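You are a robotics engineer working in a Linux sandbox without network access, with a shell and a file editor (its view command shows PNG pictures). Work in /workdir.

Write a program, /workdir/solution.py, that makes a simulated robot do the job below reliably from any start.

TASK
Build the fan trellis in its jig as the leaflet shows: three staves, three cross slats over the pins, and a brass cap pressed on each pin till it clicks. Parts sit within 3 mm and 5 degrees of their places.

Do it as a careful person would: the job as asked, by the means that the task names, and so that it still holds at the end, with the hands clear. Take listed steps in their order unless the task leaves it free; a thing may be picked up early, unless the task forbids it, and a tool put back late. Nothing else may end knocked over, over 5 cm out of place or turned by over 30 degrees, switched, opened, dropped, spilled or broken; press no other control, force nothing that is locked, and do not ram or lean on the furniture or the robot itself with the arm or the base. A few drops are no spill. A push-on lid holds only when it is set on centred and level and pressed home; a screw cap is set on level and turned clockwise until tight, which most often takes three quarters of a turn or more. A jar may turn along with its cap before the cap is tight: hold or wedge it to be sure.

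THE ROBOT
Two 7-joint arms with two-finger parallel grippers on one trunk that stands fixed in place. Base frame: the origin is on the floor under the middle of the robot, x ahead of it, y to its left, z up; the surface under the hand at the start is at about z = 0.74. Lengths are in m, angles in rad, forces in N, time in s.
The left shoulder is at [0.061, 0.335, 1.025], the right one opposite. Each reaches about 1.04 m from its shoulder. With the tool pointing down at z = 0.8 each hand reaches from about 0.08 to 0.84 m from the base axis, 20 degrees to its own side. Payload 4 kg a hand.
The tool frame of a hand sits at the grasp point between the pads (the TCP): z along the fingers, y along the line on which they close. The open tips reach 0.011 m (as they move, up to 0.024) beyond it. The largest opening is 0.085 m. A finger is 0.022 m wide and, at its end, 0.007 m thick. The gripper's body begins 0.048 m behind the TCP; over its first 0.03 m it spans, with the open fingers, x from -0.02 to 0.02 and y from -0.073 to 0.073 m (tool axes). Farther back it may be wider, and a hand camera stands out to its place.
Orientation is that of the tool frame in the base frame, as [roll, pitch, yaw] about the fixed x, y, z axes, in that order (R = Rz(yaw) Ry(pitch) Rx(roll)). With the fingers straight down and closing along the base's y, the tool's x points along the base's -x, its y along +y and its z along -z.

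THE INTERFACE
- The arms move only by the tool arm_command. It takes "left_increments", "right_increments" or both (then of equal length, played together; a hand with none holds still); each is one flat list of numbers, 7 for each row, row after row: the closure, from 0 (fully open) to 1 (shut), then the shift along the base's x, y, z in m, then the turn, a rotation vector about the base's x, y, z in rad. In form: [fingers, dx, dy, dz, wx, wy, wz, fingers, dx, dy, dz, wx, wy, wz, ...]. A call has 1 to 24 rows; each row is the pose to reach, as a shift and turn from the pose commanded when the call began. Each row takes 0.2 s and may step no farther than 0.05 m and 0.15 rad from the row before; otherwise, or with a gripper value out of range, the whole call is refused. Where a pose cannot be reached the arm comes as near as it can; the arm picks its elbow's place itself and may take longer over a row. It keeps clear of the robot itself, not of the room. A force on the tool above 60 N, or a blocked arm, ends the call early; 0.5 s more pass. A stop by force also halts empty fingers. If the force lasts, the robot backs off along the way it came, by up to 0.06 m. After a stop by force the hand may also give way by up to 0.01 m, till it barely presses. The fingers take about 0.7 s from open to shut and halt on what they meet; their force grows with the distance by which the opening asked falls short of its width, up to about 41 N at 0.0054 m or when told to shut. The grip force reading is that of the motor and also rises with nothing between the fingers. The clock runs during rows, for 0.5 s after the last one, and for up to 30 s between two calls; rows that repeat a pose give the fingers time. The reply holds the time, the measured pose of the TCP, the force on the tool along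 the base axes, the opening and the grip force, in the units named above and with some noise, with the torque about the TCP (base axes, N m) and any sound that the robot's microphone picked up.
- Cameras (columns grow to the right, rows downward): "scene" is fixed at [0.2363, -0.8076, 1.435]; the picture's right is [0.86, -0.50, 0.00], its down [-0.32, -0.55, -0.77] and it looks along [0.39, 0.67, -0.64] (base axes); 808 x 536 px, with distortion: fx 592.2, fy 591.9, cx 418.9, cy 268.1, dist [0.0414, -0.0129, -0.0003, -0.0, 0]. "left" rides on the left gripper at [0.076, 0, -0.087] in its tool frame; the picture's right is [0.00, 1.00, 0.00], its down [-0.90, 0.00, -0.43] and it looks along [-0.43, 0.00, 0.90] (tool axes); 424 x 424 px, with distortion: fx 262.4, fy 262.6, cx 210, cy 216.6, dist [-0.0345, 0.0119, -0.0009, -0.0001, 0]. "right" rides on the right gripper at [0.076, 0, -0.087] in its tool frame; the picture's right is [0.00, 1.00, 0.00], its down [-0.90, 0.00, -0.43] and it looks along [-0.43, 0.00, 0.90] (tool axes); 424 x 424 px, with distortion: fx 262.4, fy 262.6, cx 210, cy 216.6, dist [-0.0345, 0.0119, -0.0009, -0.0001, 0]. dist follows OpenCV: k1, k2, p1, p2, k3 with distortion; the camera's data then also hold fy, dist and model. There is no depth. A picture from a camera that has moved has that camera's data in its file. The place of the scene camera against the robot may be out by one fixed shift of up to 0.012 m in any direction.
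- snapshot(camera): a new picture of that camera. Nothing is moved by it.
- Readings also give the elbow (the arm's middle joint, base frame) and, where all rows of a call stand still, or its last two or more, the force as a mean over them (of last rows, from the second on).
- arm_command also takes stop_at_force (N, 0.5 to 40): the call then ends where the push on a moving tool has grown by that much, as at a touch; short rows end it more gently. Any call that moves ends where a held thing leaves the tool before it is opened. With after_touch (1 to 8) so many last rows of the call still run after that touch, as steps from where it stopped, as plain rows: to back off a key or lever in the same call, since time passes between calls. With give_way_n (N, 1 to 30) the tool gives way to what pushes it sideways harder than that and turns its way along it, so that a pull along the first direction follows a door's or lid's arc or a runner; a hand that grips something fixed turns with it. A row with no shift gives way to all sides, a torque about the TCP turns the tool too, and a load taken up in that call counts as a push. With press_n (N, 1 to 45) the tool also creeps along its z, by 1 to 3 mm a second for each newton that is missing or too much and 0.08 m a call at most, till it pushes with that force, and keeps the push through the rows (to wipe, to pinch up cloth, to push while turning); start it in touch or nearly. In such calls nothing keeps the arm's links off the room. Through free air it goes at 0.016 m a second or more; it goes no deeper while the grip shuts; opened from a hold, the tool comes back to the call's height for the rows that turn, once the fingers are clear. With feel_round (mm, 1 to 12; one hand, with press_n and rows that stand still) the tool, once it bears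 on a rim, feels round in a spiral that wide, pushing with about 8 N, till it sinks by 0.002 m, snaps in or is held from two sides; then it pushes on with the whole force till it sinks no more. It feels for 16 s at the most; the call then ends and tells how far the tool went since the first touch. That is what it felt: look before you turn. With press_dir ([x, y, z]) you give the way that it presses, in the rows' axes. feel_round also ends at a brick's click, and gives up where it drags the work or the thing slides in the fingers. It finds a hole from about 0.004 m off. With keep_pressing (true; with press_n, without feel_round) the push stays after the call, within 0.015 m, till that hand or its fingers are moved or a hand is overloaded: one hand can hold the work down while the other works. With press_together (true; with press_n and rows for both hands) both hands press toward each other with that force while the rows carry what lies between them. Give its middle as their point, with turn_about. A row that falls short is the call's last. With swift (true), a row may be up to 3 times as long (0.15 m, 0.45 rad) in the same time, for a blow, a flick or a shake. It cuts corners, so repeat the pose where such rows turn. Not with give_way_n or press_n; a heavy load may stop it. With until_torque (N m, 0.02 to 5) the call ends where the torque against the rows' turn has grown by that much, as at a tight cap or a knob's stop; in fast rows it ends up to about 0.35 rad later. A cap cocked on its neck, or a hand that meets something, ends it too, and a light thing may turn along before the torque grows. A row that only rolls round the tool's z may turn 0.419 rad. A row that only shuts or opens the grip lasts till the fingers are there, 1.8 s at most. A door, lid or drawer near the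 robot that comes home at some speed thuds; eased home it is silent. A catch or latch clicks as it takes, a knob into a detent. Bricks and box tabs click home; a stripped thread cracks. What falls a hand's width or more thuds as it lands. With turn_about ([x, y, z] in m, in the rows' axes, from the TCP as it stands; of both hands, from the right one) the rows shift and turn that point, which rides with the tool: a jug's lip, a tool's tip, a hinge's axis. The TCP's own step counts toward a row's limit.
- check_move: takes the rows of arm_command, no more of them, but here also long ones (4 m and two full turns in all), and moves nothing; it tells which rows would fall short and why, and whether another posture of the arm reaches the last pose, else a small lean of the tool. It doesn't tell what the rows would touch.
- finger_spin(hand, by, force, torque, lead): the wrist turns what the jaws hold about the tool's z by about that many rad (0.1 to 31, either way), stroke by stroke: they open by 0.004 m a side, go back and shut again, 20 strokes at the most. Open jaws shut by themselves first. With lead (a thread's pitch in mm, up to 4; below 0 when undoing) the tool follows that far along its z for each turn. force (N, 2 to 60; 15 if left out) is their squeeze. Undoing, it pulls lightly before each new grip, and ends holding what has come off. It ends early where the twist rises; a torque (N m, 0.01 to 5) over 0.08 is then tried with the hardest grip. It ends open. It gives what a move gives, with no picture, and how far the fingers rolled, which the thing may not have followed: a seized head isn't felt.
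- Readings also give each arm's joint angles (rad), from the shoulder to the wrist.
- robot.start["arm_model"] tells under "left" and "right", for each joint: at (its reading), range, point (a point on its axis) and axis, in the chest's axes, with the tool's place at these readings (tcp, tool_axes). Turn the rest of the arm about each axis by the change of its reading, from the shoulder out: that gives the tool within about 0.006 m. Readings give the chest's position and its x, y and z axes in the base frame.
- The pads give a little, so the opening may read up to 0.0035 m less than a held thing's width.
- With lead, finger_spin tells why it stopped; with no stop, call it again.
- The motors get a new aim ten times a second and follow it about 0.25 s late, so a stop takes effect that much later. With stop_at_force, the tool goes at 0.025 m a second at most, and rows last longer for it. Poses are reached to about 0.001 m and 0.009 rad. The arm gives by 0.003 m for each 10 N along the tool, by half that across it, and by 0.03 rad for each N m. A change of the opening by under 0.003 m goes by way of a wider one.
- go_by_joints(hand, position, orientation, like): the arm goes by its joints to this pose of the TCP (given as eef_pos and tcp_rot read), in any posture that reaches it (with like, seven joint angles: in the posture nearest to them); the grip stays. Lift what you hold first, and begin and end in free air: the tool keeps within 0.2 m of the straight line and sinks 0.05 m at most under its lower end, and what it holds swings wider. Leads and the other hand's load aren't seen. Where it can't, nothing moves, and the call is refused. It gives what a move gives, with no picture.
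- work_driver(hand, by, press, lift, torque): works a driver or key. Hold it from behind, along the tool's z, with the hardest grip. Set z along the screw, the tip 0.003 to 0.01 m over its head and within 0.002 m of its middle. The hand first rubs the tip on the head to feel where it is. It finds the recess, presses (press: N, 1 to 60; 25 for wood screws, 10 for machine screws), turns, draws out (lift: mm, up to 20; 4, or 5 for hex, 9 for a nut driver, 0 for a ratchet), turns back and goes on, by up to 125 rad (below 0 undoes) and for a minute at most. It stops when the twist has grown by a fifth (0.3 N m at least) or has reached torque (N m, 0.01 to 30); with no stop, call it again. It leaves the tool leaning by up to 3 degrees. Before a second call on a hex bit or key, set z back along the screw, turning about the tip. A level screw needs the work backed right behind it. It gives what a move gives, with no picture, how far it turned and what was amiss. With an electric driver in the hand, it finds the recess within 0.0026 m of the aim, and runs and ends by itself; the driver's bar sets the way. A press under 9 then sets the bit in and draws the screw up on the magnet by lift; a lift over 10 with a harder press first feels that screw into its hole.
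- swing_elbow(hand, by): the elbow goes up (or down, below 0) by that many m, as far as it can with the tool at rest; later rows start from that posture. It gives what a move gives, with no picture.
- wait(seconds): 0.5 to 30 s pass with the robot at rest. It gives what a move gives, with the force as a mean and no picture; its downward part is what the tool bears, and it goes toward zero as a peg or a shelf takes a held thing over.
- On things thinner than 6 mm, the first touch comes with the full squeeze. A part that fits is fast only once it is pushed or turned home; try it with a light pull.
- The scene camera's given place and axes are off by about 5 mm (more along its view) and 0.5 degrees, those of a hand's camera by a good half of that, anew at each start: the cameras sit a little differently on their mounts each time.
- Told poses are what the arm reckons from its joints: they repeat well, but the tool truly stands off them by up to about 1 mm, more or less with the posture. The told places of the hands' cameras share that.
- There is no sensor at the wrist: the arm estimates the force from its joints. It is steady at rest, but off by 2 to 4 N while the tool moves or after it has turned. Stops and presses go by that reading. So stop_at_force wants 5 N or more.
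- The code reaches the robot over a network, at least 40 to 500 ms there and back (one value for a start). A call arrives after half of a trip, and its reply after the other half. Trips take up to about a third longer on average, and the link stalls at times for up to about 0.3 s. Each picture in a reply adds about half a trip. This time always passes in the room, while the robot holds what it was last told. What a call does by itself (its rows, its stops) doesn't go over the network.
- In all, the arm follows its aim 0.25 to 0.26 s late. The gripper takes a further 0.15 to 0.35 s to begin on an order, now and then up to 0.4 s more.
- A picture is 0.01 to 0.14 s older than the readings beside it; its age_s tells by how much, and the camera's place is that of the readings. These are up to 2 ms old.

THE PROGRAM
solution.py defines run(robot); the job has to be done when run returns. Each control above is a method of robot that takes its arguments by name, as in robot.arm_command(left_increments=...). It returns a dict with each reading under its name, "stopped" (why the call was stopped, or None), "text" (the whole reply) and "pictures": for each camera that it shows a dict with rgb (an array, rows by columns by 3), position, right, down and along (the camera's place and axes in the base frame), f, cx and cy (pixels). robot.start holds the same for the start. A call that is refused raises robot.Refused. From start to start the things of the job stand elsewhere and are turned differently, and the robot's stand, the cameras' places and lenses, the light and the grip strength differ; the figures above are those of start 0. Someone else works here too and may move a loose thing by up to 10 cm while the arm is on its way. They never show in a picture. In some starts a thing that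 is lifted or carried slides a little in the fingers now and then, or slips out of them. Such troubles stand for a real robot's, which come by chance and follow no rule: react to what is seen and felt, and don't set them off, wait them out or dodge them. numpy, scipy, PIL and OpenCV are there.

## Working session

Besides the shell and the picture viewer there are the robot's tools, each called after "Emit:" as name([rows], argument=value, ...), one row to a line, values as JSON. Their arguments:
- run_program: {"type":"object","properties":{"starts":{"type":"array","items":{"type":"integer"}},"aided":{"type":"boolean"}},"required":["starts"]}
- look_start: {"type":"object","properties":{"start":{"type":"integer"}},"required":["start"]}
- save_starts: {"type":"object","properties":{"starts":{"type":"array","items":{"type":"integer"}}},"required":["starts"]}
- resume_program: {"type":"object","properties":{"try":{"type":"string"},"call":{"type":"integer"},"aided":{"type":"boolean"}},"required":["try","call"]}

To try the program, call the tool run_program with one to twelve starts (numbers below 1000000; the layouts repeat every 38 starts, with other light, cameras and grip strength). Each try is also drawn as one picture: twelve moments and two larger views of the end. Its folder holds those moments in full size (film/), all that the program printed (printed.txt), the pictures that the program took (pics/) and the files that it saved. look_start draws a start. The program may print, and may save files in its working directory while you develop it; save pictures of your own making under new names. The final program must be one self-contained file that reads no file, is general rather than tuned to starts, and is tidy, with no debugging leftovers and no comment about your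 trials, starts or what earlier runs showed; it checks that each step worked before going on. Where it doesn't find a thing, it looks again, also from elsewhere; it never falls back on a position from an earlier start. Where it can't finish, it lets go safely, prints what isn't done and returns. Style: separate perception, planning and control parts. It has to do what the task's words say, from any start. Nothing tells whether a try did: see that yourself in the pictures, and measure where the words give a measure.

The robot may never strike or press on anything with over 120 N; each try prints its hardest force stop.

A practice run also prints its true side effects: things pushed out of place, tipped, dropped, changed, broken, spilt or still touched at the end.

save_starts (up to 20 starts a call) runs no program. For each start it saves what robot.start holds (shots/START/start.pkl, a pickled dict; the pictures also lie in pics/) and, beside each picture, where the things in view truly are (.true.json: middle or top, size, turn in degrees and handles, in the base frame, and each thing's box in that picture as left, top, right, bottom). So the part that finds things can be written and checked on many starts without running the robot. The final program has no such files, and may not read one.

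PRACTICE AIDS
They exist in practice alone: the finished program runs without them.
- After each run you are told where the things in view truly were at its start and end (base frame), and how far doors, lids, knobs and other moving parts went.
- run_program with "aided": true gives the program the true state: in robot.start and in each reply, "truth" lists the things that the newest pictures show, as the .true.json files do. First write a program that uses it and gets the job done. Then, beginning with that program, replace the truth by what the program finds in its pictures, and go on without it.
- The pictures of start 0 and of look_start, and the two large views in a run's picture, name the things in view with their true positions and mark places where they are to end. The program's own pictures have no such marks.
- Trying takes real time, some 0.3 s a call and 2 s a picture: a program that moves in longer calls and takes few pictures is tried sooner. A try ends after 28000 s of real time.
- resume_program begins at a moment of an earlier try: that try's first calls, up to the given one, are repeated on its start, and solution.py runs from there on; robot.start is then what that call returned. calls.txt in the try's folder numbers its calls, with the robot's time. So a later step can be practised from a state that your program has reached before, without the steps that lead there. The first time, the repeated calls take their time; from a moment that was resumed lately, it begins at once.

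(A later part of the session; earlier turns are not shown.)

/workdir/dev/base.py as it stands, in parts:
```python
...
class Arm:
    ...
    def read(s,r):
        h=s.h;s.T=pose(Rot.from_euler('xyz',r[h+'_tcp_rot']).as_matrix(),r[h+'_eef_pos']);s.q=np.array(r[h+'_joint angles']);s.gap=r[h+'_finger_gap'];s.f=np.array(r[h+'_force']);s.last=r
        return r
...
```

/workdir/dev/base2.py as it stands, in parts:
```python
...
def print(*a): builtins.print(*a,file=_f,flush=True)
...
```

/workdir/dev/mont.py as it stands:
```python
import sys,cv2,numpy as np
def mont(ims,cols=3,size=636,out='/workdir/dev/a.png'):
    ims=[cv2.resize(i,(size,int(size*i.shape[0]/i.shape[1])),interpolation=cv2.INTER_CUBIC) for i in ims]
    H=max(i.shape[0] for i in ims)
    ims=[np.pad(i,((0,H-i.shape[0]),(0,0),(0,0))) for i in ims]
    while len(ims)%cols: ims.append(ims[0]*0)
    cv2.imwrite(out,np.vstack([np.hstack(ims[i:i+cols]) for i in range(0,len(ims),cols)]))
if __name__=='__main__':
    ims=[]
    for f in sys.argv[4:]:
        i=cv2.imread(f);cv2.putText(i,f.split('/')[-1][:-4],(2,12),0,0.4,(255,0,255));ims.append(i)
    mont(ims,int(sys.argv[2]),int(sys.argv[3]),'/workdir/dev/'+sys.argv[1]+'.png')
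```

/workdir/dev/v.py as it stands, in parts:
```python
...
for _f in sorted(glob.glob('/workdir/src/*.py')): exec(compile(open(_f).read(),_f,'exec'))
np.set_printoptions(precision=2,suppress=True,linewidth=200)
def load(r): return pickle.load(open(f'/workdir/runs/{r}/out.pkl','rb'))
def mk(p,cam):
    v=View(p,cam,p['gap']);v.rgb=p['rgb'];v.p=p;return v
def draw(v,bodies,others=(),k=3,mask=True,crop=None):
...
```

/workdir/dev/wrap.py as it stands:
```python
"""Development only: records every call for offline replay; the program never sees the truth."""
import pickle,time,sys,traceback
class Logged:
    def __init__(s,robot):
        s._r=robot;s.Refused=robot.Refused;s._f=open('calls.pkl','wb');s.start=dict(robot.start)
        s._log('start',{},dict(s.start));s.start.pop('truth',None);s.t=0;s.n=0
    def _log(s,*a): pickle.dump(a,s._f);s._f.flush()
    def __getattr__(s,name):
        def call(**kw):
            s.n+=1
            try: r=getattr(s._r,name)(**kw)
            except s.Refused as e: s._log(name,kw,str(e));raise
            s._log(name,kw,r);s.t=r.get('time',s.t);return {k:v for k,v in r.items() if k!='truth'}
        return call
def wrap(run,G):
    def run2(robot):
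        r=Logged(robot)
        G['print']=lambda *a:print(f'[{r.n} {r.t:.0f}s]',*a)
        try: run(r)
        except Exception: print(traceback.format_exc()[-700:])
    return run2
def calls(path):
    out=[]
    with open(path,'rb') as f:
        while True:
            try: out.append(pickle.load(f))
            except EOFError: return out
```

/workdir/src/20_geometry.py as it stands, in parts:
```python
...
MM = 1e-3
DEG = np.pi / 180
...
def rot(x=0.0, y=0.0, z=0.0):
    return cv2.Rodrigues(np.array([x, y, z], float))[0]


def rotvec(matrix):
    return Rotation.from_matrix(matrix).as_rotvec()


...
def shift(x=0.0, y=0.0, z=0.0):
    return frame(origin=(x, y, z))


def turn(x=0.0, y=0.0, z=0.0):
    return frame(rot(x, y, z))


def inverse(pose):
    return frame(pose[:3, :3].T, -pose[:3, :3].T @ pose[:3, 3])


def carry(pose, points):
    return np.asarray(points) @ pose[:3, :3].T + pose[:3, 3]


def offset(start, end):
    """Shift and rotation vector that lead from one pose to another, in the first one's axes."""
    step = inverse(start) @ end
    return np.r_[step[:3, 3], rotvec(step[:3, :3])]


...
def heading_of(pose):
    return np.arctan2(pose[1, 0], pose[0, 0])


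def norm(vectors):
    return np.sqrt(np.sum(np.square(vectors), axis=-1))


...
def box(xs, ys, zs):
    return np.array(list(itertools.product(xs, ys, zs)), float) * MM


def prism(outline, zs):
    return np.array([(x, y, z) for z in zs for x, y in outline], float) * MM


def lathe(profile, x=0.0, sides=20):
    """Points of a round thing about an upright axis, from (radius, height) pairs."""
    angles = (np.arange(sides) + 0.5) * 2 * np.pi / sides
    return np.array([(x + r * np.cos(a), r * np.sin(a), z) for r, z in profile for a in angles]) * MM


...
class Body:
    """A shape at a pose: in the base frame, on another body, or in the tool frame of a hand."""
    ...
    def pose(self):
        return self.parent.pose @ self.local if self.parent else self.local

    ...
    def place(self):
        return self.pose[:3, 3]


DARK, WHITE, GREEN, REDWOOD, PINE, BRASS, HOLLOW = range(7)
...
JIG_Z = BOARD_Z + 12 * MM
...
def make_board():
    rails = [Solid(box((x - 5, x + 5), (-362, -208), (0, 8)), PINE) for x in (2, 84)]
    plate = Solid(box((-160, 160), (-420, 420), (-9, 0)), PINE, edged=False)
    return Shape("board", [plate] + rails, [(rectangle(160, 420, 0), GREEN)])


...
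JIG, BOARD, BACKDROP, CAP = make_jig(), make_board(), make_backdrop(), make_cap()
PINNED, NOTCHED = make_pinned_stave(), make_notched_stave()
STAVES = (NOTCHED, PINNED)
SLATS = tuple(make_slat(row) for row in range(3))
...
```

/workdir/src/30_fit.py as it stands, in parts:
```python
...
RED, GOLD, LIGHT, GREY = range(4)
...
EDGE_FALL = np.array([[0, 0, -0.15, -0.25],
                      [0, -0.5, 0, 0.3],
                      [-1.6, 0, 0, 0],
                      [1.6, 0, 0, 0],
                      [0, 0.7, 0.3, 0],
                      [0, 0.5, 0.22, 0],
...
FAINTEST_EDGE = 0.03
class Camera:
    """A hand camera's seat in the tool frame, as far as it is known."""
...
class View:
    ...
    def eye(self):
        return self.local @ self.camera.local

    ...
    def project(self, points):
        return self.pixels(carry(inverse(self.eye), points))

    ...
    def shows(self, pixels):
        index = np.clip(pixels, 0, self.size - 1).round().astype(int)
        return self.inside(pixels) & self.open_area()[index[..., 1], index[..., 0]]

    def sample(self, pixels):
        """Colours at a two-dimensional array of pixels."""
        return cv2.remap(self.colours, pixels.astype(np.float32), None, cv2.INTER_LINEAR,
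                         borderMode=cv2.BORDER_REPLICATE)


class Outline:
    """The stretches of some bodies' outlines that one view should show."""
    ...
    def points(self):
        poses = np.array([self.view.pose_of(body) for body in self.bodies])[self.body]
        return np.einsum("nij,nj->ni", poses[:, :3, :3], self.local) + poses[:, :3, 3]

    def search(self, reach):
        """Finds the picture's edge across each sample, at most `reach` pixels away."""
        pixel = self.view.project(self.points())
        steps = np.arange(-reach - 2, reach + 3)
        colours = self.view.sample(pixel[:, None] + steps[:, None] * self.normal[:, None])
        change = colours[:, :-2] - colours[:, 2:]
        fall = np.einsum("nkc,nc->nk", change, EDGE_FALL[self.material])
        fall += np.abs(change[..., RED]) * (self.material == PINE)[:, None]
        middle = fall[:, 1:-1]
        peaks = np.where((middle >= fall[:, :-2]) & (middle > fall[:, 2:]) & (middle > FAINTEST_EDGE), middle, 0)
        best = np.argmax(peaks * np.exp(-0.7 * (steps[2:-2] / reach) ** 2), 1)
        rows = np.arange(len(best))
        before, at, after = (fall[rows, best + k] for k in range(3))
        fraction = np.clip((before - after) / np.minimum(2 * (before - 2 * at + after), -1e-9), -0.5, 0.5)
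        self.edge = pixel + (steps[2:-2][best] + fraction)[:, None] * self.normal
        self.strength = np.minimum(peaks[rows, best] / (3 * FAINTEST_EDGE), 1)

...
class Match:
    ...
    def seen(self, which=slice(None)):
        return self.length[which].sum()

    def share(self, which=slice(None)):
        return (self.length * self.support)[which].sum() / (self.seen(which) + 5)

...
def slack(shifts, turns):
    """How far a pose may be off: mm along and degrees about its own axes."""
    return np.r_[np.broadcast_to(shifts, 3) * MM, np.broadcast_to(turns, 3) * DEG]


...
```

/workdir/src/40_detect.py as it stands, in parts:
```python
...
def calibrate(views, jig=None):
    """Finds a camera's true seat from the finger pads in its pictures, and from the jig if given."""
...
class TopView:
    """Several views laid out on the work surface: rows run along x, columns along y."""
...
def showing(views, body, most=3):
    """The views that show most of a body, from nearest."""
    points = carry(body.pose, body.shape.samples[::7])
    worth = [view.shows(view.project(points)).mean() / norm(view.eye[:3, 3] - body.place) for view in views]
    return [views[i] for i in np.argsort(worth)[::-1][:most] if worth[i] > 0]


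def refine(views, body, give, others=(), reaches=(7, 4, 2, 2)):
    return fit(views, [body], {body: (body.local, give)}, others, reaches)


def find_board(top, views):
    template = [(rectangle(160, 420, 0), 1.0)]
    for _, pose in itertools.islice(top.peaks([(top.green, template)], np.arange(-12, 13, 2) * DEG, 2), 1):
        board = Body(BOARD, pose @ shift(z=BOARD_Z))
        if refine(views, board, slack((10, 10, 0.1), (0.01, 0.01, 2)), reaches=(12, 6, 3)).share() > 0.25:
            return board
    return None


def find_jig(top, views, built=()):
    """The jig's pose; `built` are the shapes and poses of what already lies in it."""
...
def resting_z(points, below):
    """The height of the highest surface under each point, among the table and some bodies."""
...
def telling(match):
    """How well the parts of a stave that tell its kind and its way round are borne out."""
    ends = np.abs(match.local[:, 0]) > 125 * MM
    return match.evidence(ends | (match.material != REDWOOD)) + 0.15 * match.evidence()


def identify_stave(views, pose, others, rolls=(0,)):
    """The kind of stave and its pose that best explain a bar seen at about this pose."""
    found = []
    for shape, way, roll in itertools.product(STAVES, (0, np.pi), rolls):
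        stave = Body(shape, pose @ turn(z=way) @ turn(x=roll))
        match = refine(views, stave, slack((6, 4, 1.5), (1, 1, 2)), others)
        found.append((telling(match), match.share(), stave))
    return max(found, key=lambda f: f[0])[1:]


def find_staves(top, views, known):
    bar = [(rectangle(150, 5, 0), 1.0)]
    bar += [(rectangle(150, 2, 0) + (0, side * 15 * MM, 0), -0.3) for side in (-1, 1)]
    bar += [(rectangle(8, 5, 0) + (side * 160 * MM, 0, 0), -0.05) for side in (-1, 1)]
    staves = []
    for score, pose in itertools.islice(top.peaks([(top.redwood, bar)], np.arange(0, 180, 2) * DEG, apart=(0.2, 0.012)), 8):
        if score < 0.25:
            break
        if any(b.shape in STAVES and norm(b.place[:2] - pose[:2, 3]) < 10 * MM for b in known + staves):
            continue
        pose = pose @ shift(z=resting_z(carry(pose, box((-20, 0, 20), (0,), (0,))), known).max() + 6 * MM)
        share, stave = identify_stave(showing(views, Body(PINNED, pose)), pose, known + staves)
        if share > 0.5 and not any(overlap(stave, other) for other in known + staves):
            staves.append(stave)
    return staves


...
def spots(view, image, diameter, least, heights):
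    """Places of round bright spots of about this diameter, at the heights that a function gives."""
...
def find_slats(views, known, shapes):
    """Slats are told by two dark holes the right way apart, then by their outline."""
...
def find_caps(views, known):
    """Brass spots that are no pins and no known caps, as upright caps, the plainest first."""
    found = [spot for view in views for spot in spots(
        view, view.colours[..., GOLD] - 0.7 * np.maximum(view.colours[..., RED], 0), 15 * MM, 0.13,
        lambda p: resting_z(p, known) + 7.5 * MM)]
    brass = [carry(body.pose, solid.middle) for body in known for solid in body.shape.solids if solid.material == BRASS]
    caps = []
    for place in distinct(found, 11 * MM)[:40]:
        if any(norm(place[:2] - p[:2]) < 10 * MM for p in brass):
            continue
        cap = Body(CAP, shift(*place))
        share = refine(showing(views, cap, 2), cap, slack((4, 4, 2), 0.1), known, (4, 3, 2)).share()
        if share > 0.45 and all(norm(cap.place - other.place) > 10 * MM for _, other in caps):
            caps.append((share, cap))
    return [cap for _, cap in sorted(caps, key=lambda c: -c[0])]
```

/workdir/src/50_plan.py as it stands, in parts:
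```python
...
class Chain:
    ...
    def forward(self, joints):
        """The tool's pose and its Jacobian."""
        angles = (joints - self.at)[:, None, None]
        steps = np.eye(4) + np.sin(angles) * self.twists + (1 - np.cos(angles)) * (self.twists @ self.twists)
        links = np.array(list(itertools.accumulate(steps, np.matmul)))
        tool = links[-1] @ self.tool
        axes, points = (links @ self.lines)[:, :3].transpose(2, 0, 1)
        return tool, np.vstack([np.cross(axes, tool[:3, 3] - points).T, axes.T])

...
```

```bash
cd /workdir; cat >> dev/v.py <<'E'
from wrap import calls
def rundir(s): return sorted(glob.glob(f'/workdir/runs/*_start{s}'))[-1] if isinstance(s,int) else '/workdir/runs/'+s
def allviews(s,cams=None):
    C=calls(rundir(s)+'/calls.pkl');cams=cams or {h:Camera(h) for h in ('left','right')};V=[]
    for n,(name,kw,r) in enumerate(C):
        if name=='snapshot':
            h=kw['camera'];p=r['pictures'][h];p['gap']=last[h+'_finger_gap'];v=mk(p,cams[h]);v.n=n;v.truth=r.get('truth');V.append(v)
        elif isinstance(r,dict): last=r
    return V,C[0][2].get('truth')
E
python3 - <<'E'
exec(open('/workdir/dev/v.py').read())
V,T=allviews(45)
L=[v for v in V if v.camera.hand=='left'];R=[v for v in V if v.camera.hand=='right']
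mont([v.rgb[...,::-1] for v in L[:4]+R[:4]],4,424)
E
```

```text
(no output)
```

View /workdir/dev/a.png

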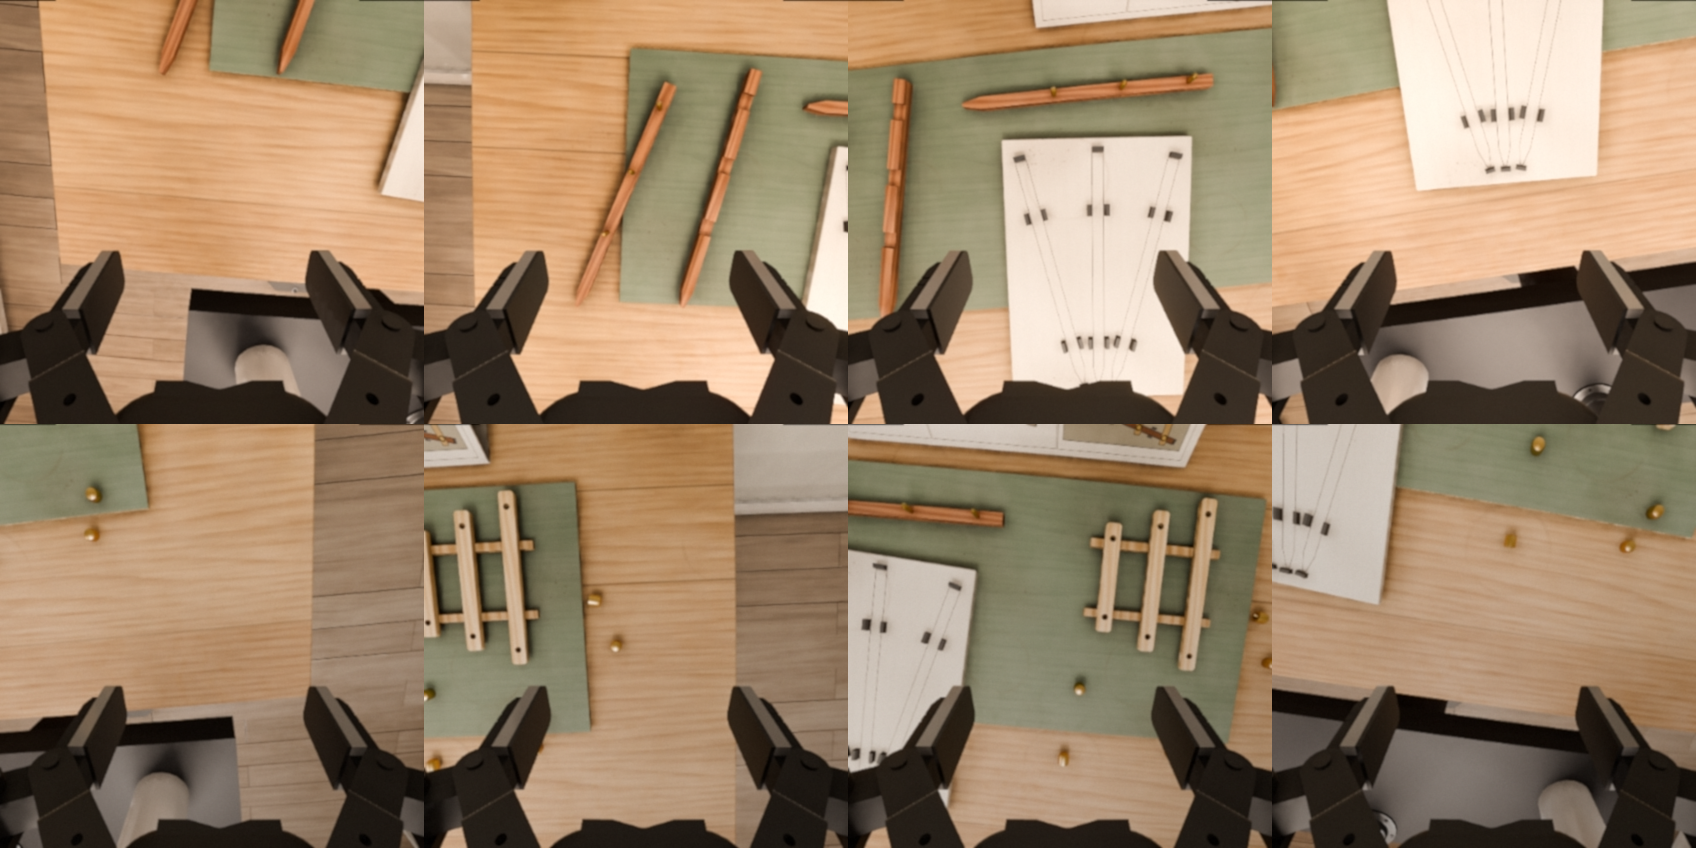

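```bash
cd /workdir; cat >> dev/v.py <<'E'
def cmp(b,T):
    k=b.shape.name.split()[0];c=[t for t in T if k in t['name']]
    if not c: return f' {k}?'
    t=min(c,key=lambda t:norm(b.place[:2]-t['centre'][:2]));e=norm(b.place[:2]-t['centre'][:2])*1e3
    a=(heading_of(b.pose)/DEG-t['yaw']+180)%360-180
    if k in('short','medium','long','board'):a=a%180-90
    if k=='cap':return f' c{e:.0f}' if e<8 else f' c!{b.place}'
    return f' {k[:2]}{e:.0f}'+(f'/{a:.0f}!' if abs(a)>2 else '')
S6=[40, 42, 45, 46, 55, 58, 59, 60, 64, 68, 72, 74]
E
cat > dev/t6.py <<'E'
exec(open('/workdir/dev/v.py').read())
for s in eval(sys.argv[1]):
    A,T=allviews(f'006_start{s}');V=[];t0=time.time();o=f'{s}'
    for h in ('left','right'):
        W=[v for v in A if v.camera.hand==h][:4];V+=W;o+=' %.2f'%calibrate(W)
    top=TopView(V);b=find_board(top,V);j=find_jig(top,V)
    K=[x for x in (b,Body(JIG,j) if j is not None else None) if x]
    K+=find_staves(top,V,K);K+=find_slats(V,K,SLATS);K+=find_caps(V,K)
    print(o+''.join(cmp(x,T) for x in K),round(time.time()-t0,1),flush=True)
mont([(np.dstack([top.white,top.green,top.redwood])*200+top.dark[...,None]*100).clip(0,255).astype(np.uint8)]+[draw(v,K) for v in V[5:7]],3,640)
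E
python3 dev/t6.py S6
```

```text
40 0.82 0.84 bo1 ji1 no1 pi1 pi1 c1 c1 c1 c1 8.5
42 0.88 0.87 bo1 ji1 no0 pi1 pi1 no511/-89! c2 c2 c1 c2 c2 c1 7.2
45 0.89 0.83 bo2 ji1 pi2 no2 pi4 no492/-77! c1 c1 c1 c1 c3 c3 7.6
46 0.86 0.87 bo2 ji2 no2 pi2 pi2 c2 c2 c2 c2 c2 c2 c![ 0.66 -0.33  0.76] 6.2
55 0.80 0.81 bo1 ji2 no2 pi2 pi2 c2 c2 c1 c1 c2 c1 6.3
58 0.84 0.85 bo1 ji1 no2 pi1 pi1 no519/90! c2 c2 c2 c2 c2 9.0
59 0.83 0.81 bo2 ji1 no1 pi1 pi2 c3 c1 c2 c2 c2 6.2
60 0.85 0.86 bo1 ji1 no1 pi1 pi1 c0 c1 c0 c1 c1 7.1
64 0.83 0.81 bo0 ji1 no1 pi1 pi1 c1 c1 c1 c1 c1 6.0
68 0.87 0.84 bo0 ji1 no1 pi1 pi2 no547/89! c1 c1 c1 c1 c2 7.0
72 0.85 0.85 bo1 ji1 pi1 pi1 no46 c2 c1 c1 c1 c0 c1 7.5
74 0.80 0.82 bo1 ji0 no0 pi0 pi1 c3 c2 c2 c2 c1 c2 6.3
```

```bash
cd /workdir; cat > dev/t7.py <<'E'
exec(open('/workdir/dev/v.py').read())
A,T=allviews('006_start40');V=[]
for h in ('left','right'):
    W=[v for v in A if v.camera.hand==h][:4];V+=W;calibrate(W)
top=TopView(V);b=find_board(top,V)
S=[Body(SLATS[i],shift(.703,-.19-.055*i,.761)) for i in range(3)]
v=V[6]
for r,p in spots(v,-v.colours[...,LIGHT],7*MM,0.1,lambda p:np.full(len(p),JIG_Z)):
    for s in S:
        q=carry(inverse(s.pose),p)
        if abs(q[1])<0.004 and abs(q[0])<.11:print(s.shape.name,r,q*1e3, v.sample(v.project(np.vstack([p,p+lathe([(6.5,0)],sides=10)]))[None])[0,:,LIGHT])
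for s in S:
    m=refine(showing(V,s,2),s,slack((4,4,2),(1,2,3)),[b],(5,3,2));print(m.share(),m.share(m.material==HOLLOW),m.seen(m.material==HOLLOW),s.place*1e3)
mont([draw(v,[b]+S,crop=(S[1].place,220)),draw(A[-1],[b]+S,k=2),draw(A[-2],[b]+S,k=2)],3,660)
E
python3 dev/t7.py
```

```text
long slat 0.33330727 [107.64   2.86   0.  ] [3.68 4.09 3.88 3.82 3.99 4.99 4.91 4.59 4.08 3.88 4.11]
medium slat 0.29529905 [87.47  0.12  0.  ] [3.88 4.3  4.18 4.04 4.78 5.01 4.92 4.88 4.27 4.28 4.32]
long slat 0.58911705 [85.81  0.02  0.  ] [3.54 4.98 5.07 5.04 5.08 5.03 5.1  5.04 5.02 5.04 5.09]
short slat 0.33926773 [68.34 -0.13  0.  ] [3.76 4.25 4.16 3.99 4.74 5.02 5.06 4.7  4.1  4.21 4.26]
medium slat 0.567873 [66.43  0.13  0.  ] [3.67 5.07 4.94 4.9  4.94 5.08 5.   5.09 5.12 5.07 4.97]
short slat 0.6734395 [47.19  0.13  0.  ] [3.15 5.05 4.97 5.   5.02 5.08 5.13 5.05 5.08 5.04 5.11]
short slat 0.635129 [-47.88   0.19   0.  ] [3.14 5.2  5.17 5.13 5.17 5.21 5.16 5.22 5.19 5.2  5.13]
short slat 0.11392307 [-68.98   0.51   0.  ] [4.62 5.23 4.95 4.64 4.7  4.69 4.69 4.67 4.65 5.02 5.19]
medium slat 0.70977974 [-66.67   0.61   0.  ] [2.84 5.09 5.16 5.1  5.17 5.13 5.16 5.21 5.19 5.19 5.16]
medium slat 0.11802244 [-88.19   1.83   0.  ] [4.59 5.18 4.96 4.61 4.67 4.73 4.73 4.71 4.66 5.07 5.14]
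long slat 0.654428 [-85.83  -0.28   0.  ] [3.09 5.13 5.11 5.06 5.12 5.13 5.13 5.22 5.24 5.22 5.16]
long slat 0.10059738 [-107.62   -0.71    0.  ] [4.62 5.16 5.02 4.62 4.69 4.71 4.71 4.69 4.63 5.02 5.16]
0.8253545121861456 0.8253545121861456 41.76140405640849 [ 702.17 -188.89  760.61]
0.9026720247702994 0.9026720247702994 82.66294089370047 [ 702.39 -243.61  761.12]
0.9018654422619197 0.9018654422619197 82.46717841251996 [ 702.47 -298.58  760.75]
```

View /workdir/dev/a.png

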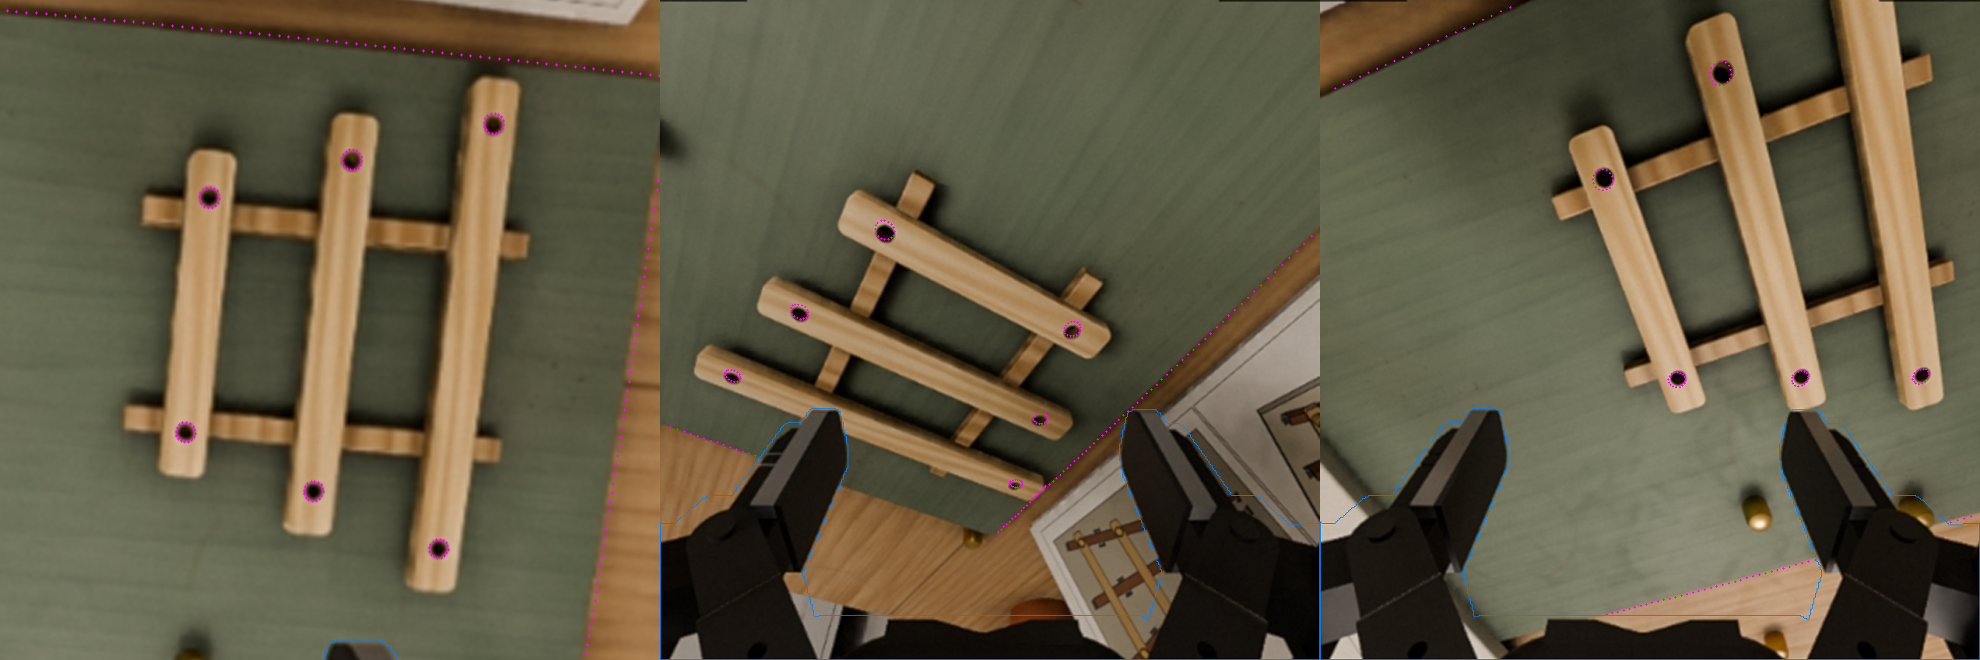

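```bash
cd /workdir; python3 - <<'E'
p='/workdir/src/20_geometry.py';s=open(p).read()
s=s.replace("(-9, 0)), PINE, edged=False)","(-9, 0)), None, edged=False)")
open(p,'w').write(s)
E
cat > dev/t7.py <<'E'
exec(open('/workdir/dev/v.py').read())
ims=[];D=[]
for s in S6:
    A,T=allviews(f'006_start{s}');V=[]
    for h in ('left','right'):
        W=[v for v in A if v.camera.hand==h][:4];V+=W;calibrate(W)
    top=TopView(V);b=find_board(top,V);jig=Body(JIG,find_jig(top,V))
    for h in ('left','right'):
        W=[v for v in A if v.camera.hand==h];c0=W[0].camera.local;sh=calibrate(W[2:7],jig);print(s,h,round(sh,2),offset(c0,W[0].camera.local)/slack(1,1),jig.place*1e3,rotvec(jig.pose[:3,:3]@rot(z=-heading_of(jig.pose)))/DEG,round(heading_of(jig.pose)/DEG,2))
    refine(V,b,slack((3,3,.1),(.01,.01,1)))
    D.append((s,{v.camera.hand:v.camera.local for v in V},b.local,jig.local))
    F=find_caps(V,[b,jig])
    for t in T:
        if 'cap' in t['name'] and not any(norm(c.place[:2]-t['centre'][:2])<.006 for c in F):
            c=Body(CAP,shift(*t['centre']));W=showing(V,c,2)
            for v in W:
                im=v.colours[..., GOLD] - 0.7 * np.maximum(v.colours[..., RED], 0)
                print('  miss',t['tilt'],[round(float(r),2) for r,p in spots(v,im,15*MM,0.03,lambda p:resting_z(p,[b])+.0075) if norm(p-t['centre'])<.008],end='')
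                ims.append(draw(v,[],k=6,crop=(t['centre'],40)))
            print(' share',refine(W,c,slack((4,4,2),.1),[b],(4,3,2)).share())
pickle.dump(D,open('dev/cal6.pkl','wb'))
mont(ims,8,240)
E
python3 dev/t7.py
```

```text
40 left 0.94 [ 0.34 -0.29  0.25 -0.13 -0.13  0.06] [579.2  111.18 760.31] [-0.02 -0.06 -0.  ] 5.52
40 right 0.93 [-0.66  0.21  0.07  0.13  0.27 -0.1 ] [579.09 111.43 759.89] [0.05 0.01 0.  ] 5.57
  miss 0 [0.36]  miss 0 [0.51] share 0.5614310568619814
  miss 0 [0.36]  miss 0 [0.44] share 0.6683744346199443
42 left 0.94 [ 0.27 -0.24  0.25 -0.11 -0.1   0.07] [589.78  30.39 760.13] [-0.01  0.13  0.  ] -34.36
42 right 0.94 [ 0.08  0.1   0.12  0.06 -0.04 -0.01] [590.63  31.4  760.21] [ 0.07 -0.04 -0.  ] -34.33
45 left 0.94 [-0.09 -0.59  0.26 -0.28  0.05  0.01] [537.29  98.53 760.24] [-0.05 -0.11 -0.  ] -4.07
45 right 0.93 [-0.04 -0.37  0.09 -0.19  0.01 -0.04] [537.26  98.24 759.9 ] [-0.03 -0.1  -0.  ] -4.1
46 left 0.95 [ 0.52  0.22  0.13  0.12 -0.2   0.11] [524.21 -33.86 760.43] [-0.12  0.19  0.  ] -0.76
46 right 0.94 [-0.55  0.7   0.03  0.4   0.23 -0.07] [524.56 -33.4  760.48] [-0.03  0.08  0.  ] -0.74
  miss 0 [0.41]  miss 0 [0.47] share 0.7469772722644124
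55 left 0.94 [-1.    0.53 -0.12  0.3   0.41 -0.12] [549.27  27.1  760.62] [-0.08 -2.62  0.01] -12.62
55 right 0.94 [-0.89 -0.26  0.21 -0.13  0.35 -0.13] [549.24  26.96 760.27] [-0.08 -2.75  0.01] -12.66
58 left 0.94 [-0.62  0.51 -0.02  0.26  0.25 -0.08] [656.73   8.74 761.48] [0.03 0.03 0.  ] 88.87
58 right 0.93 [-0.39 -0.14  0.19 -0.07  0.15 -0.04] [657.01  10.25 760.8 ] [ 0.03 -0.07 -0.  ] 88.93
  miss 0 [0.29]  miss 0 [0.48] share 0.6360764978942295
59 left 0.92 [-0.06 -0.12  0.24 -0.06  0.05  0.05] [603.22   2.02 760.64] [-0.14  0.08 -0.  ] 144.88
59 right 0.93 [-0.2   0.79 -0.02  0.45  0.09 -0.01] [606.07   2.65 762.99] [ 0.26 -0.46  0.  ] 144.81
  miss 0 [0.44] share 0.8193344503438843
  miss 180 [0.27] share 0.14071712974845954
60 left 0.94 [-0.36 -0.14  0.28 -0.06  0.15 -0.02] [494.4  -70.81 760.23] [-0.06 -2.67 -0.01] 8.22
60 right 0.94 [ 0.4   0.28  0.08  0.18 -0.16  0.06] [494.53 -70.33 760.22] [ 0.06 -2.74 -0.01] 8.27
  miss 0 [0.36]  miss 0 [0.43] share 0.5862554134124761
64 left 0.93 [-0.09 -0.17  0.16 -0.05  0.03 -0.03] [531.61 140.49 759.77] [ 0.   -2.44  0.01] 167.27
64 right 0.94 [-0.17  0.38  0.03  0.23  0.08  0.01] [531.7  140.24 759.53] [ 0.02 -2.54  0.01] 167.11
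  miss 0 [0.27]  miss 0 [0.46] share 0.6359223335365488
68 left 0.94 [-0.95 -0.06  0.2  -0.03  0.41 -0.1 ] [578.08  10.88 760.73] [-0.1   0.06  0.  ] 21.22
68 right 0.94 [ 0.13  0.63  0.    0.35 -0.05  0.01] [578.42  11.01 760.16] [ 0.03  0.02 -0.  ] 21.19
  miss 0 [0.22]  miss 0 [0.48] share 0.6425678963019029
  miss 0 [0.36]  miss 0 [0.56] share 0.6300606064234785
72 left 0.94 [-0.43  0.13  0.19  0.08  0.18 -0.05] [ 472.91 -147.88  759.41] [-0.08 -2.65 -0.  ] 0.38
72 right 0.95 [ 0.25  0.36 -0.02  0.21 -0.09  0.05] [ 472.4  -147.77  758.3 ] [-0.05 -2.54 -0.  ] 0.42
74 left 0.95 [ 0.1  -0.14  0.19 -0.07 -0.03  0.03] [534.2  -15.85 759.9 ] [-0.07 -2.4  -0.01] 13.92
74 right 0.94 [ 0.42 -0.3   0.22 -0.12 -0.17  0.04] [534.63 -15.56 759.77] [ 0.   -2.5  -0.01] 13.9
```

View /workdir/dev/a.png

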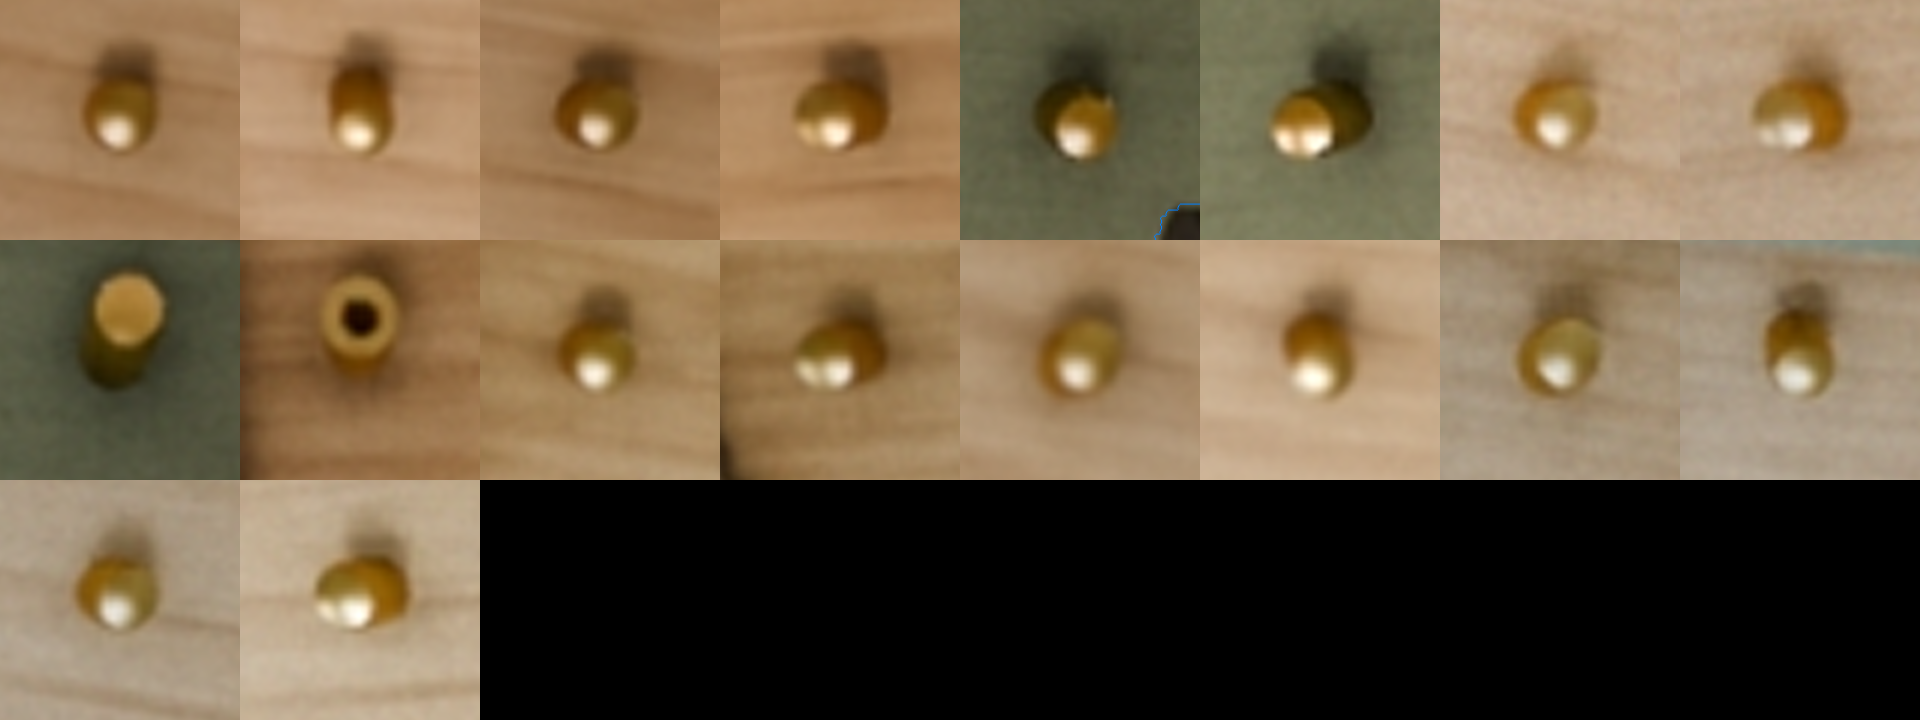

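```bash
cd /workdir; python3 - <<'E'
p='/workdir/src/30_fit.py';s=open(p).read()
s=s.replace('''    def search(self, reach):''','''    def _fall(self, change):
        fall = np.einsum("nkc,nc->nk", change, EDGE_FALL[self.material])
        return fall + np.abs(change[..., RED]) * (self.material == PINE)[:, None]

    def contrast(self, shifts):
        """How well the picture bears the outline out, for each of some shifts of it."""
        pixels, normal = self.view.project(self.points()[:, None] + shifts), self.normal[:, None]
        fall = self._fall(self.view.sample(pixels - normal) - self.view.sample(pixels + normal))
        return self.length @ ((np.clip(fall / (4 * FAINTEST_EDGE), 0, 1) - 0.4) * self.view.shows(pixels))

    def search(self, reach):''')
s=s.replace('''        change = colours[:, :-2] - colours[:, 2:]
        fall = np.einsum("nkc,nc->nk", change, EDGE_FALL[self.material])
        fall += np.abs(change[..., RED]) * (self.material == PINE)[:, None]
''','''        fall = self._fall(colours[:, :-2] - colours[:, 2:])
''')
open(p,'w').write(s)
p='/workdir/src/20_geometry.py';s=open(p).read()
s=s.replace('''def prism(outline, zs):''','''def steps(reach, step):
    return np.arange(-reach, reach + step / 2, step)


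def prism(outline, zs):''')
open(p,'w').write(s)
p='/workdir/src/30_fit.py';s=open(p).read()
s=s.replace("steps = np.arange(-reach - 2, reach + 3)","across = steps(reach + 2, 1)").replace("steps[:, None]","across[:, None]").replace("steps[2:-2]","across[2:-2]")
open(p,'w').write(s)
p='/workdir/src/50_plan.py';s=open(p).read()
s=s.replace("steps = np.eye(4) + np.sin","turns = np.eye(4) + np.sin").replace("accumulate(steps,","accumulate(turns,")
open(p,'w').write(s)
p='/workdir/src/40_detect.py';s=open(p).read()
s=s.replace('''def find_board(''','''def shove(views, body, shifts, others):
    """Moves a body by the one of some shifts that the views bear out best; gives its contrast."""
    outlines = [o for o in (Outline(view, [body], others) for view in views) if len(o.body)]
    contrast = sum((outline.contrast(shifts) for outline in outlines), -norm(shifts))
    body.local = shift(*shifts[contrast.argmax()]) @ body.local
    return contrast.max()


def find_board(''')
a=s.index('def identify_stave');b=s.index('def find_staves')
s=s[:a]+'''def identify_stave(views, pose, others, reach):
    """The match and the stave that best explain a bar seen within `reach` mm along this pose."""
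    found = []
    for shape, way in itertools.product(STAVES, (0, np.pi)):
        stave = Body(shape, pose @ turn(z=way))
        shove(views, stave, box(steps(reach, 2), steps(4, 2), (0,)) @ pose[:3, :3].T, others)
        found.append((refine(views, stave, slack((6, 4, 1.5), (1, 1, 2)), others, (5, 3, 2, 2)), stave))
    print([(round(telling(m)),round(m.share(),2)) for m,_ in found])
    return max(found, key=lambda f: telling(f[0]))


'''+s[b:]
s=s.replace('''        share, stave = identify_stave(showing(views, Body(PINNED, pose)), pose, known + staves)
        if share > 0.5 and''','''        match, stave = identify_stave(showing(views, Body(PINNED, pose)), pose, known + staves, 90)
        if match.share() > 0.5 and''')
s=s.replace('''        cap = Body(CAP, shift(*place))
        share = refine(showing(views, cap, 2), cap, slack((4, 4, 2), 0.1), known, (4, 3, 2)).share()
''','''        cap = Body(CAP, shift(*place))
        near, shifts = showing(views, cap, 2), box(steps(8, 1), steps(8, 1), (0,))
        shifts[:, 2] = resting_z(place + shifts, known) + 7.5 * MM - place[2]
        shove(near, cap, shifts, known)
        share = refine(near, cap, slack((4, 4, 2), 0.1), known, (2, 2)).share()
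''')
s=s.replace("    return [cap for _, cap in sorted(caps","    print('caps',np.array([c[0] for c in caps]))\n    return [cap for _, cap in sorted(caps")
open(p,'w').write(s)
E
sed -i 's/^np.set_printoptions(precision=2,suppress=True,linewidth=200)/np.set_printoptions(precision=2,suppress=True,linewidth=200,legacy="1.25")/' dev/v.py
sed -i 's/K+=find_staves(top,V,K);K+=find_slats(V,K,SLATS)/K+=find_slats(V,K,SLATS);K+=find_staves(top,V,K)/' dev/t6.py; python3 dev/t6.py S6
```

```text
[(203, 0.93), (-57, 0.65), (57, 0.77), (-64, 0.68)]
[(70, 0.77), (-31, 0.69), (237, 0.95), (50, 0.82)]
[(-38, 0.65), (31, 0.72), (-15, 0.71), (100, 0.85)]
[(-83, 0.14), (-113, 0.11), (-98, 0.11), (-121, 0.1)]
[(-96, 0.4), (-60, 0.44), (-58, 0.46), (-12, 0.54)]
[(-172, 0.3), (-119, 0.37), (-202, 0.29), (-166, 0.33)]
[(-121, 0.16), (-141, 0.14), (-101, 0.17), (-153, 0.14)]
[(-39, 0.51), (15, 0.62), (-155, 0.15), (-148, 0.14)]
caps [0.59 0.65 0.61 0.87 0.76 0.73]
40 0.82 0.84 bo1 ji1 sh1 no1 pi1 pi1 c1 c1 c1 c1 c1 c1 8.4
[(188, 0.92), (-44, 0.65), (47, 0.77), (-59, 0.69)]
[(25, 0.81), (-34, 0.74), (97, 0.9), (-21, 0.77)]
[(51, 0.72), (-52, 0.63), (203, 0.92), (-1, 0.75)]
[(-88, 0.48), (-62, 0.54), (-99, 0.57), (-83, 0.6)]
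[(-146, 0.37), (-141, 0.31), (-168, 0.14), (-120, 0.15)]
[(-116, 0.39), (-3, 0.61), (-143, 0.28), (-123, 0.25)]
[(-60, 0.24), (-41, 0.26), (-74, 0.23), (-51, 0.22)]
[(-131, 0.02), (-147, 0.02), (-137, 0.01), (-177, 0.02)]
caps [0.86 0.63 0.6  0.83 0.57 0.82]
42 0.88 0.87 bo1 ji1 sh1 me1 lo1 no0 pi1 pi1 no436/-88! c2 c1 c2 c2 c2 c1 7.4
[(-37, 0.69), (40, 0.72), (16, 0.79), (201, 0.94)]
[(-72, 0.63), (202, 0.9), (-96, 0.67), (68, 0.78)]
[(-81, 0.54), (-9, 0.62), (-75, 0.56), (62, 0.71)]
[(-70, 0.56), (-69, 0.54), (-109, 0.51), (-156, 0.02)]
[(-52, 0.43), (-45, 0.47), (-54, 0.4), (-104, 0.43)]
[(-60, 0.39), (-52, 0.39), (-84, 0.39), (-143, 0.07)]
[(-91, 0.15), (-96, 0.07), (-69, 0.4), (-73, 0.39)]
[(-105, 0.22), (-117, 0.2), (-155, 0.18), (-128, 0.2)]
caps [0.66 0.82 0.69 0.74 0.54 0.61]
45 0.89 0.83 bo2 ji1 sh1 me1 pi2 no2 pi3 no407/-77! c1 c1 c1 c1 c1 c3 7.3
[(192, 0.94), (-52, 0.67), (46, 0.77), (-52, 0.69)]
[(56, 0.72), (-70, 0.63), (251, 0.94), (23, 0.78)]
[(5, 0.71), (-29, 0.68), (106, 0.82), (9, 0.72)]
[(-73, 0.29), (-79, 0.29), (-110, 0.26), (-92, 0.27)]
[(-115, 0.36), (3, 0.61), (-167, 0.15), (-152, 0.14)]
[(-168, 0.2), (-135, 0.27), (-151, 0.15), (-120, 0.17)]
[(-31, 0.14), (-36, 0.13), (-49, 0.05), (-46, 0.08)]
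[(-123, 0.49), (-72, 0.51), (-53, 0.56), (15, 0.65)]
caps [0.79 0.81 0.74 0.76 0.63 0.59 0.49]
46 0.86 0.87 bo2 ji2 me2 lo2 no2 pi2 pi2 c2 c1 c2 c3 c2 c2 c![ 0.66 -0.33  0.76] 6.2
[(189, 0.92), (-52, 0.64), (49, 0.76), (-76, 0.66)]
[(28, 0.67), (-77, 0.55), (273, 0.96), (19, 0.78)]
[(26, 0.69), (-28, 0.6), (-73, 0.37), (-27, 0.62)]
[(-2, 0.49), (-3, 0.48), (2, 0.45), (-38, 0.16)]
[(-119, 0.02), (-132, 0.2), (-136, 0.03), (-169, 0.01)]
[(-105, 0.39), (-79, 0.43), (-139, 0.18), (-115, 0.21)]
[(-218, 0.22), (-135, 0.3), (-176, 0.48), (-141, 0.49)]
[(3, 0.56), (-21, 0.45), (67, 0.81), (97, 0.84)]
caps [0.73 0.77 0.81 0.64 0.74 0.73]
55 0.80 0.81 bo1 ji2 sh1 lo1 no2 pi2 no154/15! c3 c2 c1 c1 c2 c1 6.2
[(204, 0.93), (-62, 0.64), (44, 0.76), (-74, 0.67)]
[(-55, 0.64), (38, 0.7), (48, 0.79), (226, 0.91)]
[(38, 0.69), (-45, 0.63), (145, 0.85), (-12, 0.71)]
[(-95, 0.5), (-68, 0.56), (-149, 0.38), (-168, 0.34)]
[(-139, 0.01), (-116, 0.07), (-138, 0.04), (-177, 0.05)]
[(-90, 0.19), (-96, 0.2), (-82, 0.24), (-107, 0.22)]
[(-151, 0.37), (-137, 0.35), (-162, 0.16), (-119, 0.18)]
[(-47, 0.51), (4, 0.61), (-150, 0.2), (-128, 0.22)]
caps [0.48 0.53 0.64 0.54 0.81 0.74]
58 0.84 0.85 bo1 ji1 sh1 me1 lo1 no2 pi1 pi1 no430/-90! c2 c2 c2 c2 c1 c1 8.3
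[(226, 0.94), (-38, 0.63), (62, 0.75), (-67, 0.65)]
[(38, 0.68), (-61, 0.63), (274, 0.95), (30, 0.78)]
[(-34, 0.62), (25, 0.69), (13, 0.6), (35, 0.71)]
[(-9, 0.48), (83, 0.8), (-63, 0.28), (-60, 0.33)]
[(-113, 0.27), (-109, 0.26), (-122, 0.19), (-105, 0.2)]
[(6, 0.62), (-9, 0.49), (44, 0.86), (42, 0.82)]
[(-123, 0.02), (-155, 0.02), (-125, 0.02), (-170, 0.02)]
[(-152, 0.26), (-98, 0.3), (-151, 0.23), (-111, 0.29)]
caps [0.81 0.55 0.79 0.82 0.75 0.81]
59 0.83 0.81 bo1 ji1 sh1 me1 lo1 no1 pi1 pi1 c4 c2 c1 c1 c5 c2 6.3
[(-52, 0.63), (217, 0.93), (-85, 0.66), (67, 0.77)]
[(61, 0.76), (-33, 0.7), (220, 0.95), (45, 0.82)]
[(-52, 0.64), (29, 0.72), (28, 0.76), (182, 0.87)]
[(-34, 0.53), (-124, 0.41), (-100, 0.37), (-123, 0.38)]
[(-66, 0.25), (-74, 0.22), (-104, 0.21), (-88, 0.21)]
[(-110, 0.37), (-143, 0.22), (-137, 0.4), (-115, 0.45)]
[(-128, 0.18), (-136, 0.17), (-159, 0.11), (-142, 0.14)]
[(-19, 0.31), (-81, 0.45), (-51, 0.49), (-9, 0.56)]
caps [0.8  0.57 0.56 0.63 0.6  0.76]
60 0.85 0.86 bo1 ji1 lo0 no1 pi1 pi1 c0 c1 c0 c1 c1 c1 7.1
[(60, 0.75), (-23, 0.59), (6, 0.63), (-31, 0.58)]
[(40, 0.7), (-71, 0.61), (225, 0.92), (11, 0.75)]
[(27, 0.78), (-53, 0.69), (136, 0.88), (0, 0.74)]
[(-2, 0.2), (-3, 0.19), (-4, 0.05), (-19, 0.07)]
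[(-38, 0.1), (-25, 0.09), (-31, 0.15), (-47, 0.08)]
[(-132, 0.1), (-143, 0.1), (-128, 0.06), (-147, 0.05)]
[(-107, 0.03), (-82, 0.03), (-143, 0.04), (-107, 0.05)]
[(-112, 0.12), (-141, 0.04), (-128, 0.04), (-135, 0.06)]
caps [0.64 0.84 0.84 0.76 0.76 0.77]
64 0.83 0.81 bo1 ji1 sh1 me0 lo0 no1 pi1 pi1 c1 c1 c1 c1 c1 c1 6.1
[(193, 0.91), (-61, 0.62), (41, 0.73), (-78, 0.65)]
[(-51, 0.62), (29, 0.68), (38, 0.79), (194, 0.89)]
[(0, 0.77), (27, 0.82), (26, 0.81), (91, 0.89)]
[(-66, 0.52), (-61, 0.53), (-86, 0.58), (-85, 0.59)]
[(-120, 0.15), (-106, 0.15), (-128, 0.1), (-86, 0.15)]
[(-108, 0.37), (14, 0.62), (-154, 0.24), (-139, 0.24)]
[(-179, 0.14), (-220, 0.1), (-197, 0.06), (-224, 0.07)]
[(-94, 0.09), (-117, 0.11), (-165, 0.09), (-176, 0.09)]
caps [0.61 0.64 0.68 0.63 0.81 0.61]
68 0.87 0.84 bo0 ji1 sh1 me1 no1 pi1 pi2 no514/-90! c1 c1 c1 c1 c1 c2 7.3
[(65, 0.77), (-29, 0.71), (209, 0.94), (44, 0.82)]
[(23, 0.68), (-65, 0.62), (200, 0.91), (31, 0.78)]
[(109, 0.86), (-19, 0.72), (17, 0.71), (-67, 0.62)]
[(-121, 0.21), (-152, 0.16), (-153, 0.11), (-160, 0.12)]
[(-41, 0.29), (-74, 0.21), (-58, 0.18), (-69, 0.19)]
[(-22, 0.31), (-82, 0.46), (-148, 0.46), (-133, 0.46)]
[(13, 0.71), (55, 0.83), (-86, 0.37), (-104, 0.37)]
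[(-182, 0.29), (-155, 0.34), (-170, 0.23), (-167, 0.26)]
caps [0.63 0.83 0.76 0.87 0.82 0.69 0.46]
72 0.85 0.85 bo1 ji1 sh1 me1 lo1 pi1 pi1 no1 c2 c1 c1 c1 c0 c1 c![ 0.66 -0.38  0.76] 8.4
[(252, 0.94), (-61, 0.63), (79, 0.75), (-81, 0.62)]
[(30, 0.73), (-50, 0.68), (261, 0.96), (26, 0.79)]
[(73, 0.85), (-35, 0.71), (149, 0.95), (-6, 0.76)]
[(-2, 0.55), (43, 0.68), (-44, 0.42), (-20, 0.32)]
[(-140, 0.27), (-120, 0.27), (-149, 0.16), (-112, 0.2)]
[(-13, 0.48), (-3, 0.35), (28, 0.75), (45, 0.77)]
[(-133, 0.22), (-96, 0.36), (-147, 0.21), (-116, 0.29)]
[(-129, 0.04), (-146, 0.01), (-132, 0.03), (-155, 0.02)]
caps [0.69 0.66 0.77 0.68 0.85 0.78]
74 0.80 0.82 bo1 ji0 sh1 me1 lo1 no0 pi0 pi1 no223/-180! c3 c2 c2 c0 c2 c1 7.3
```

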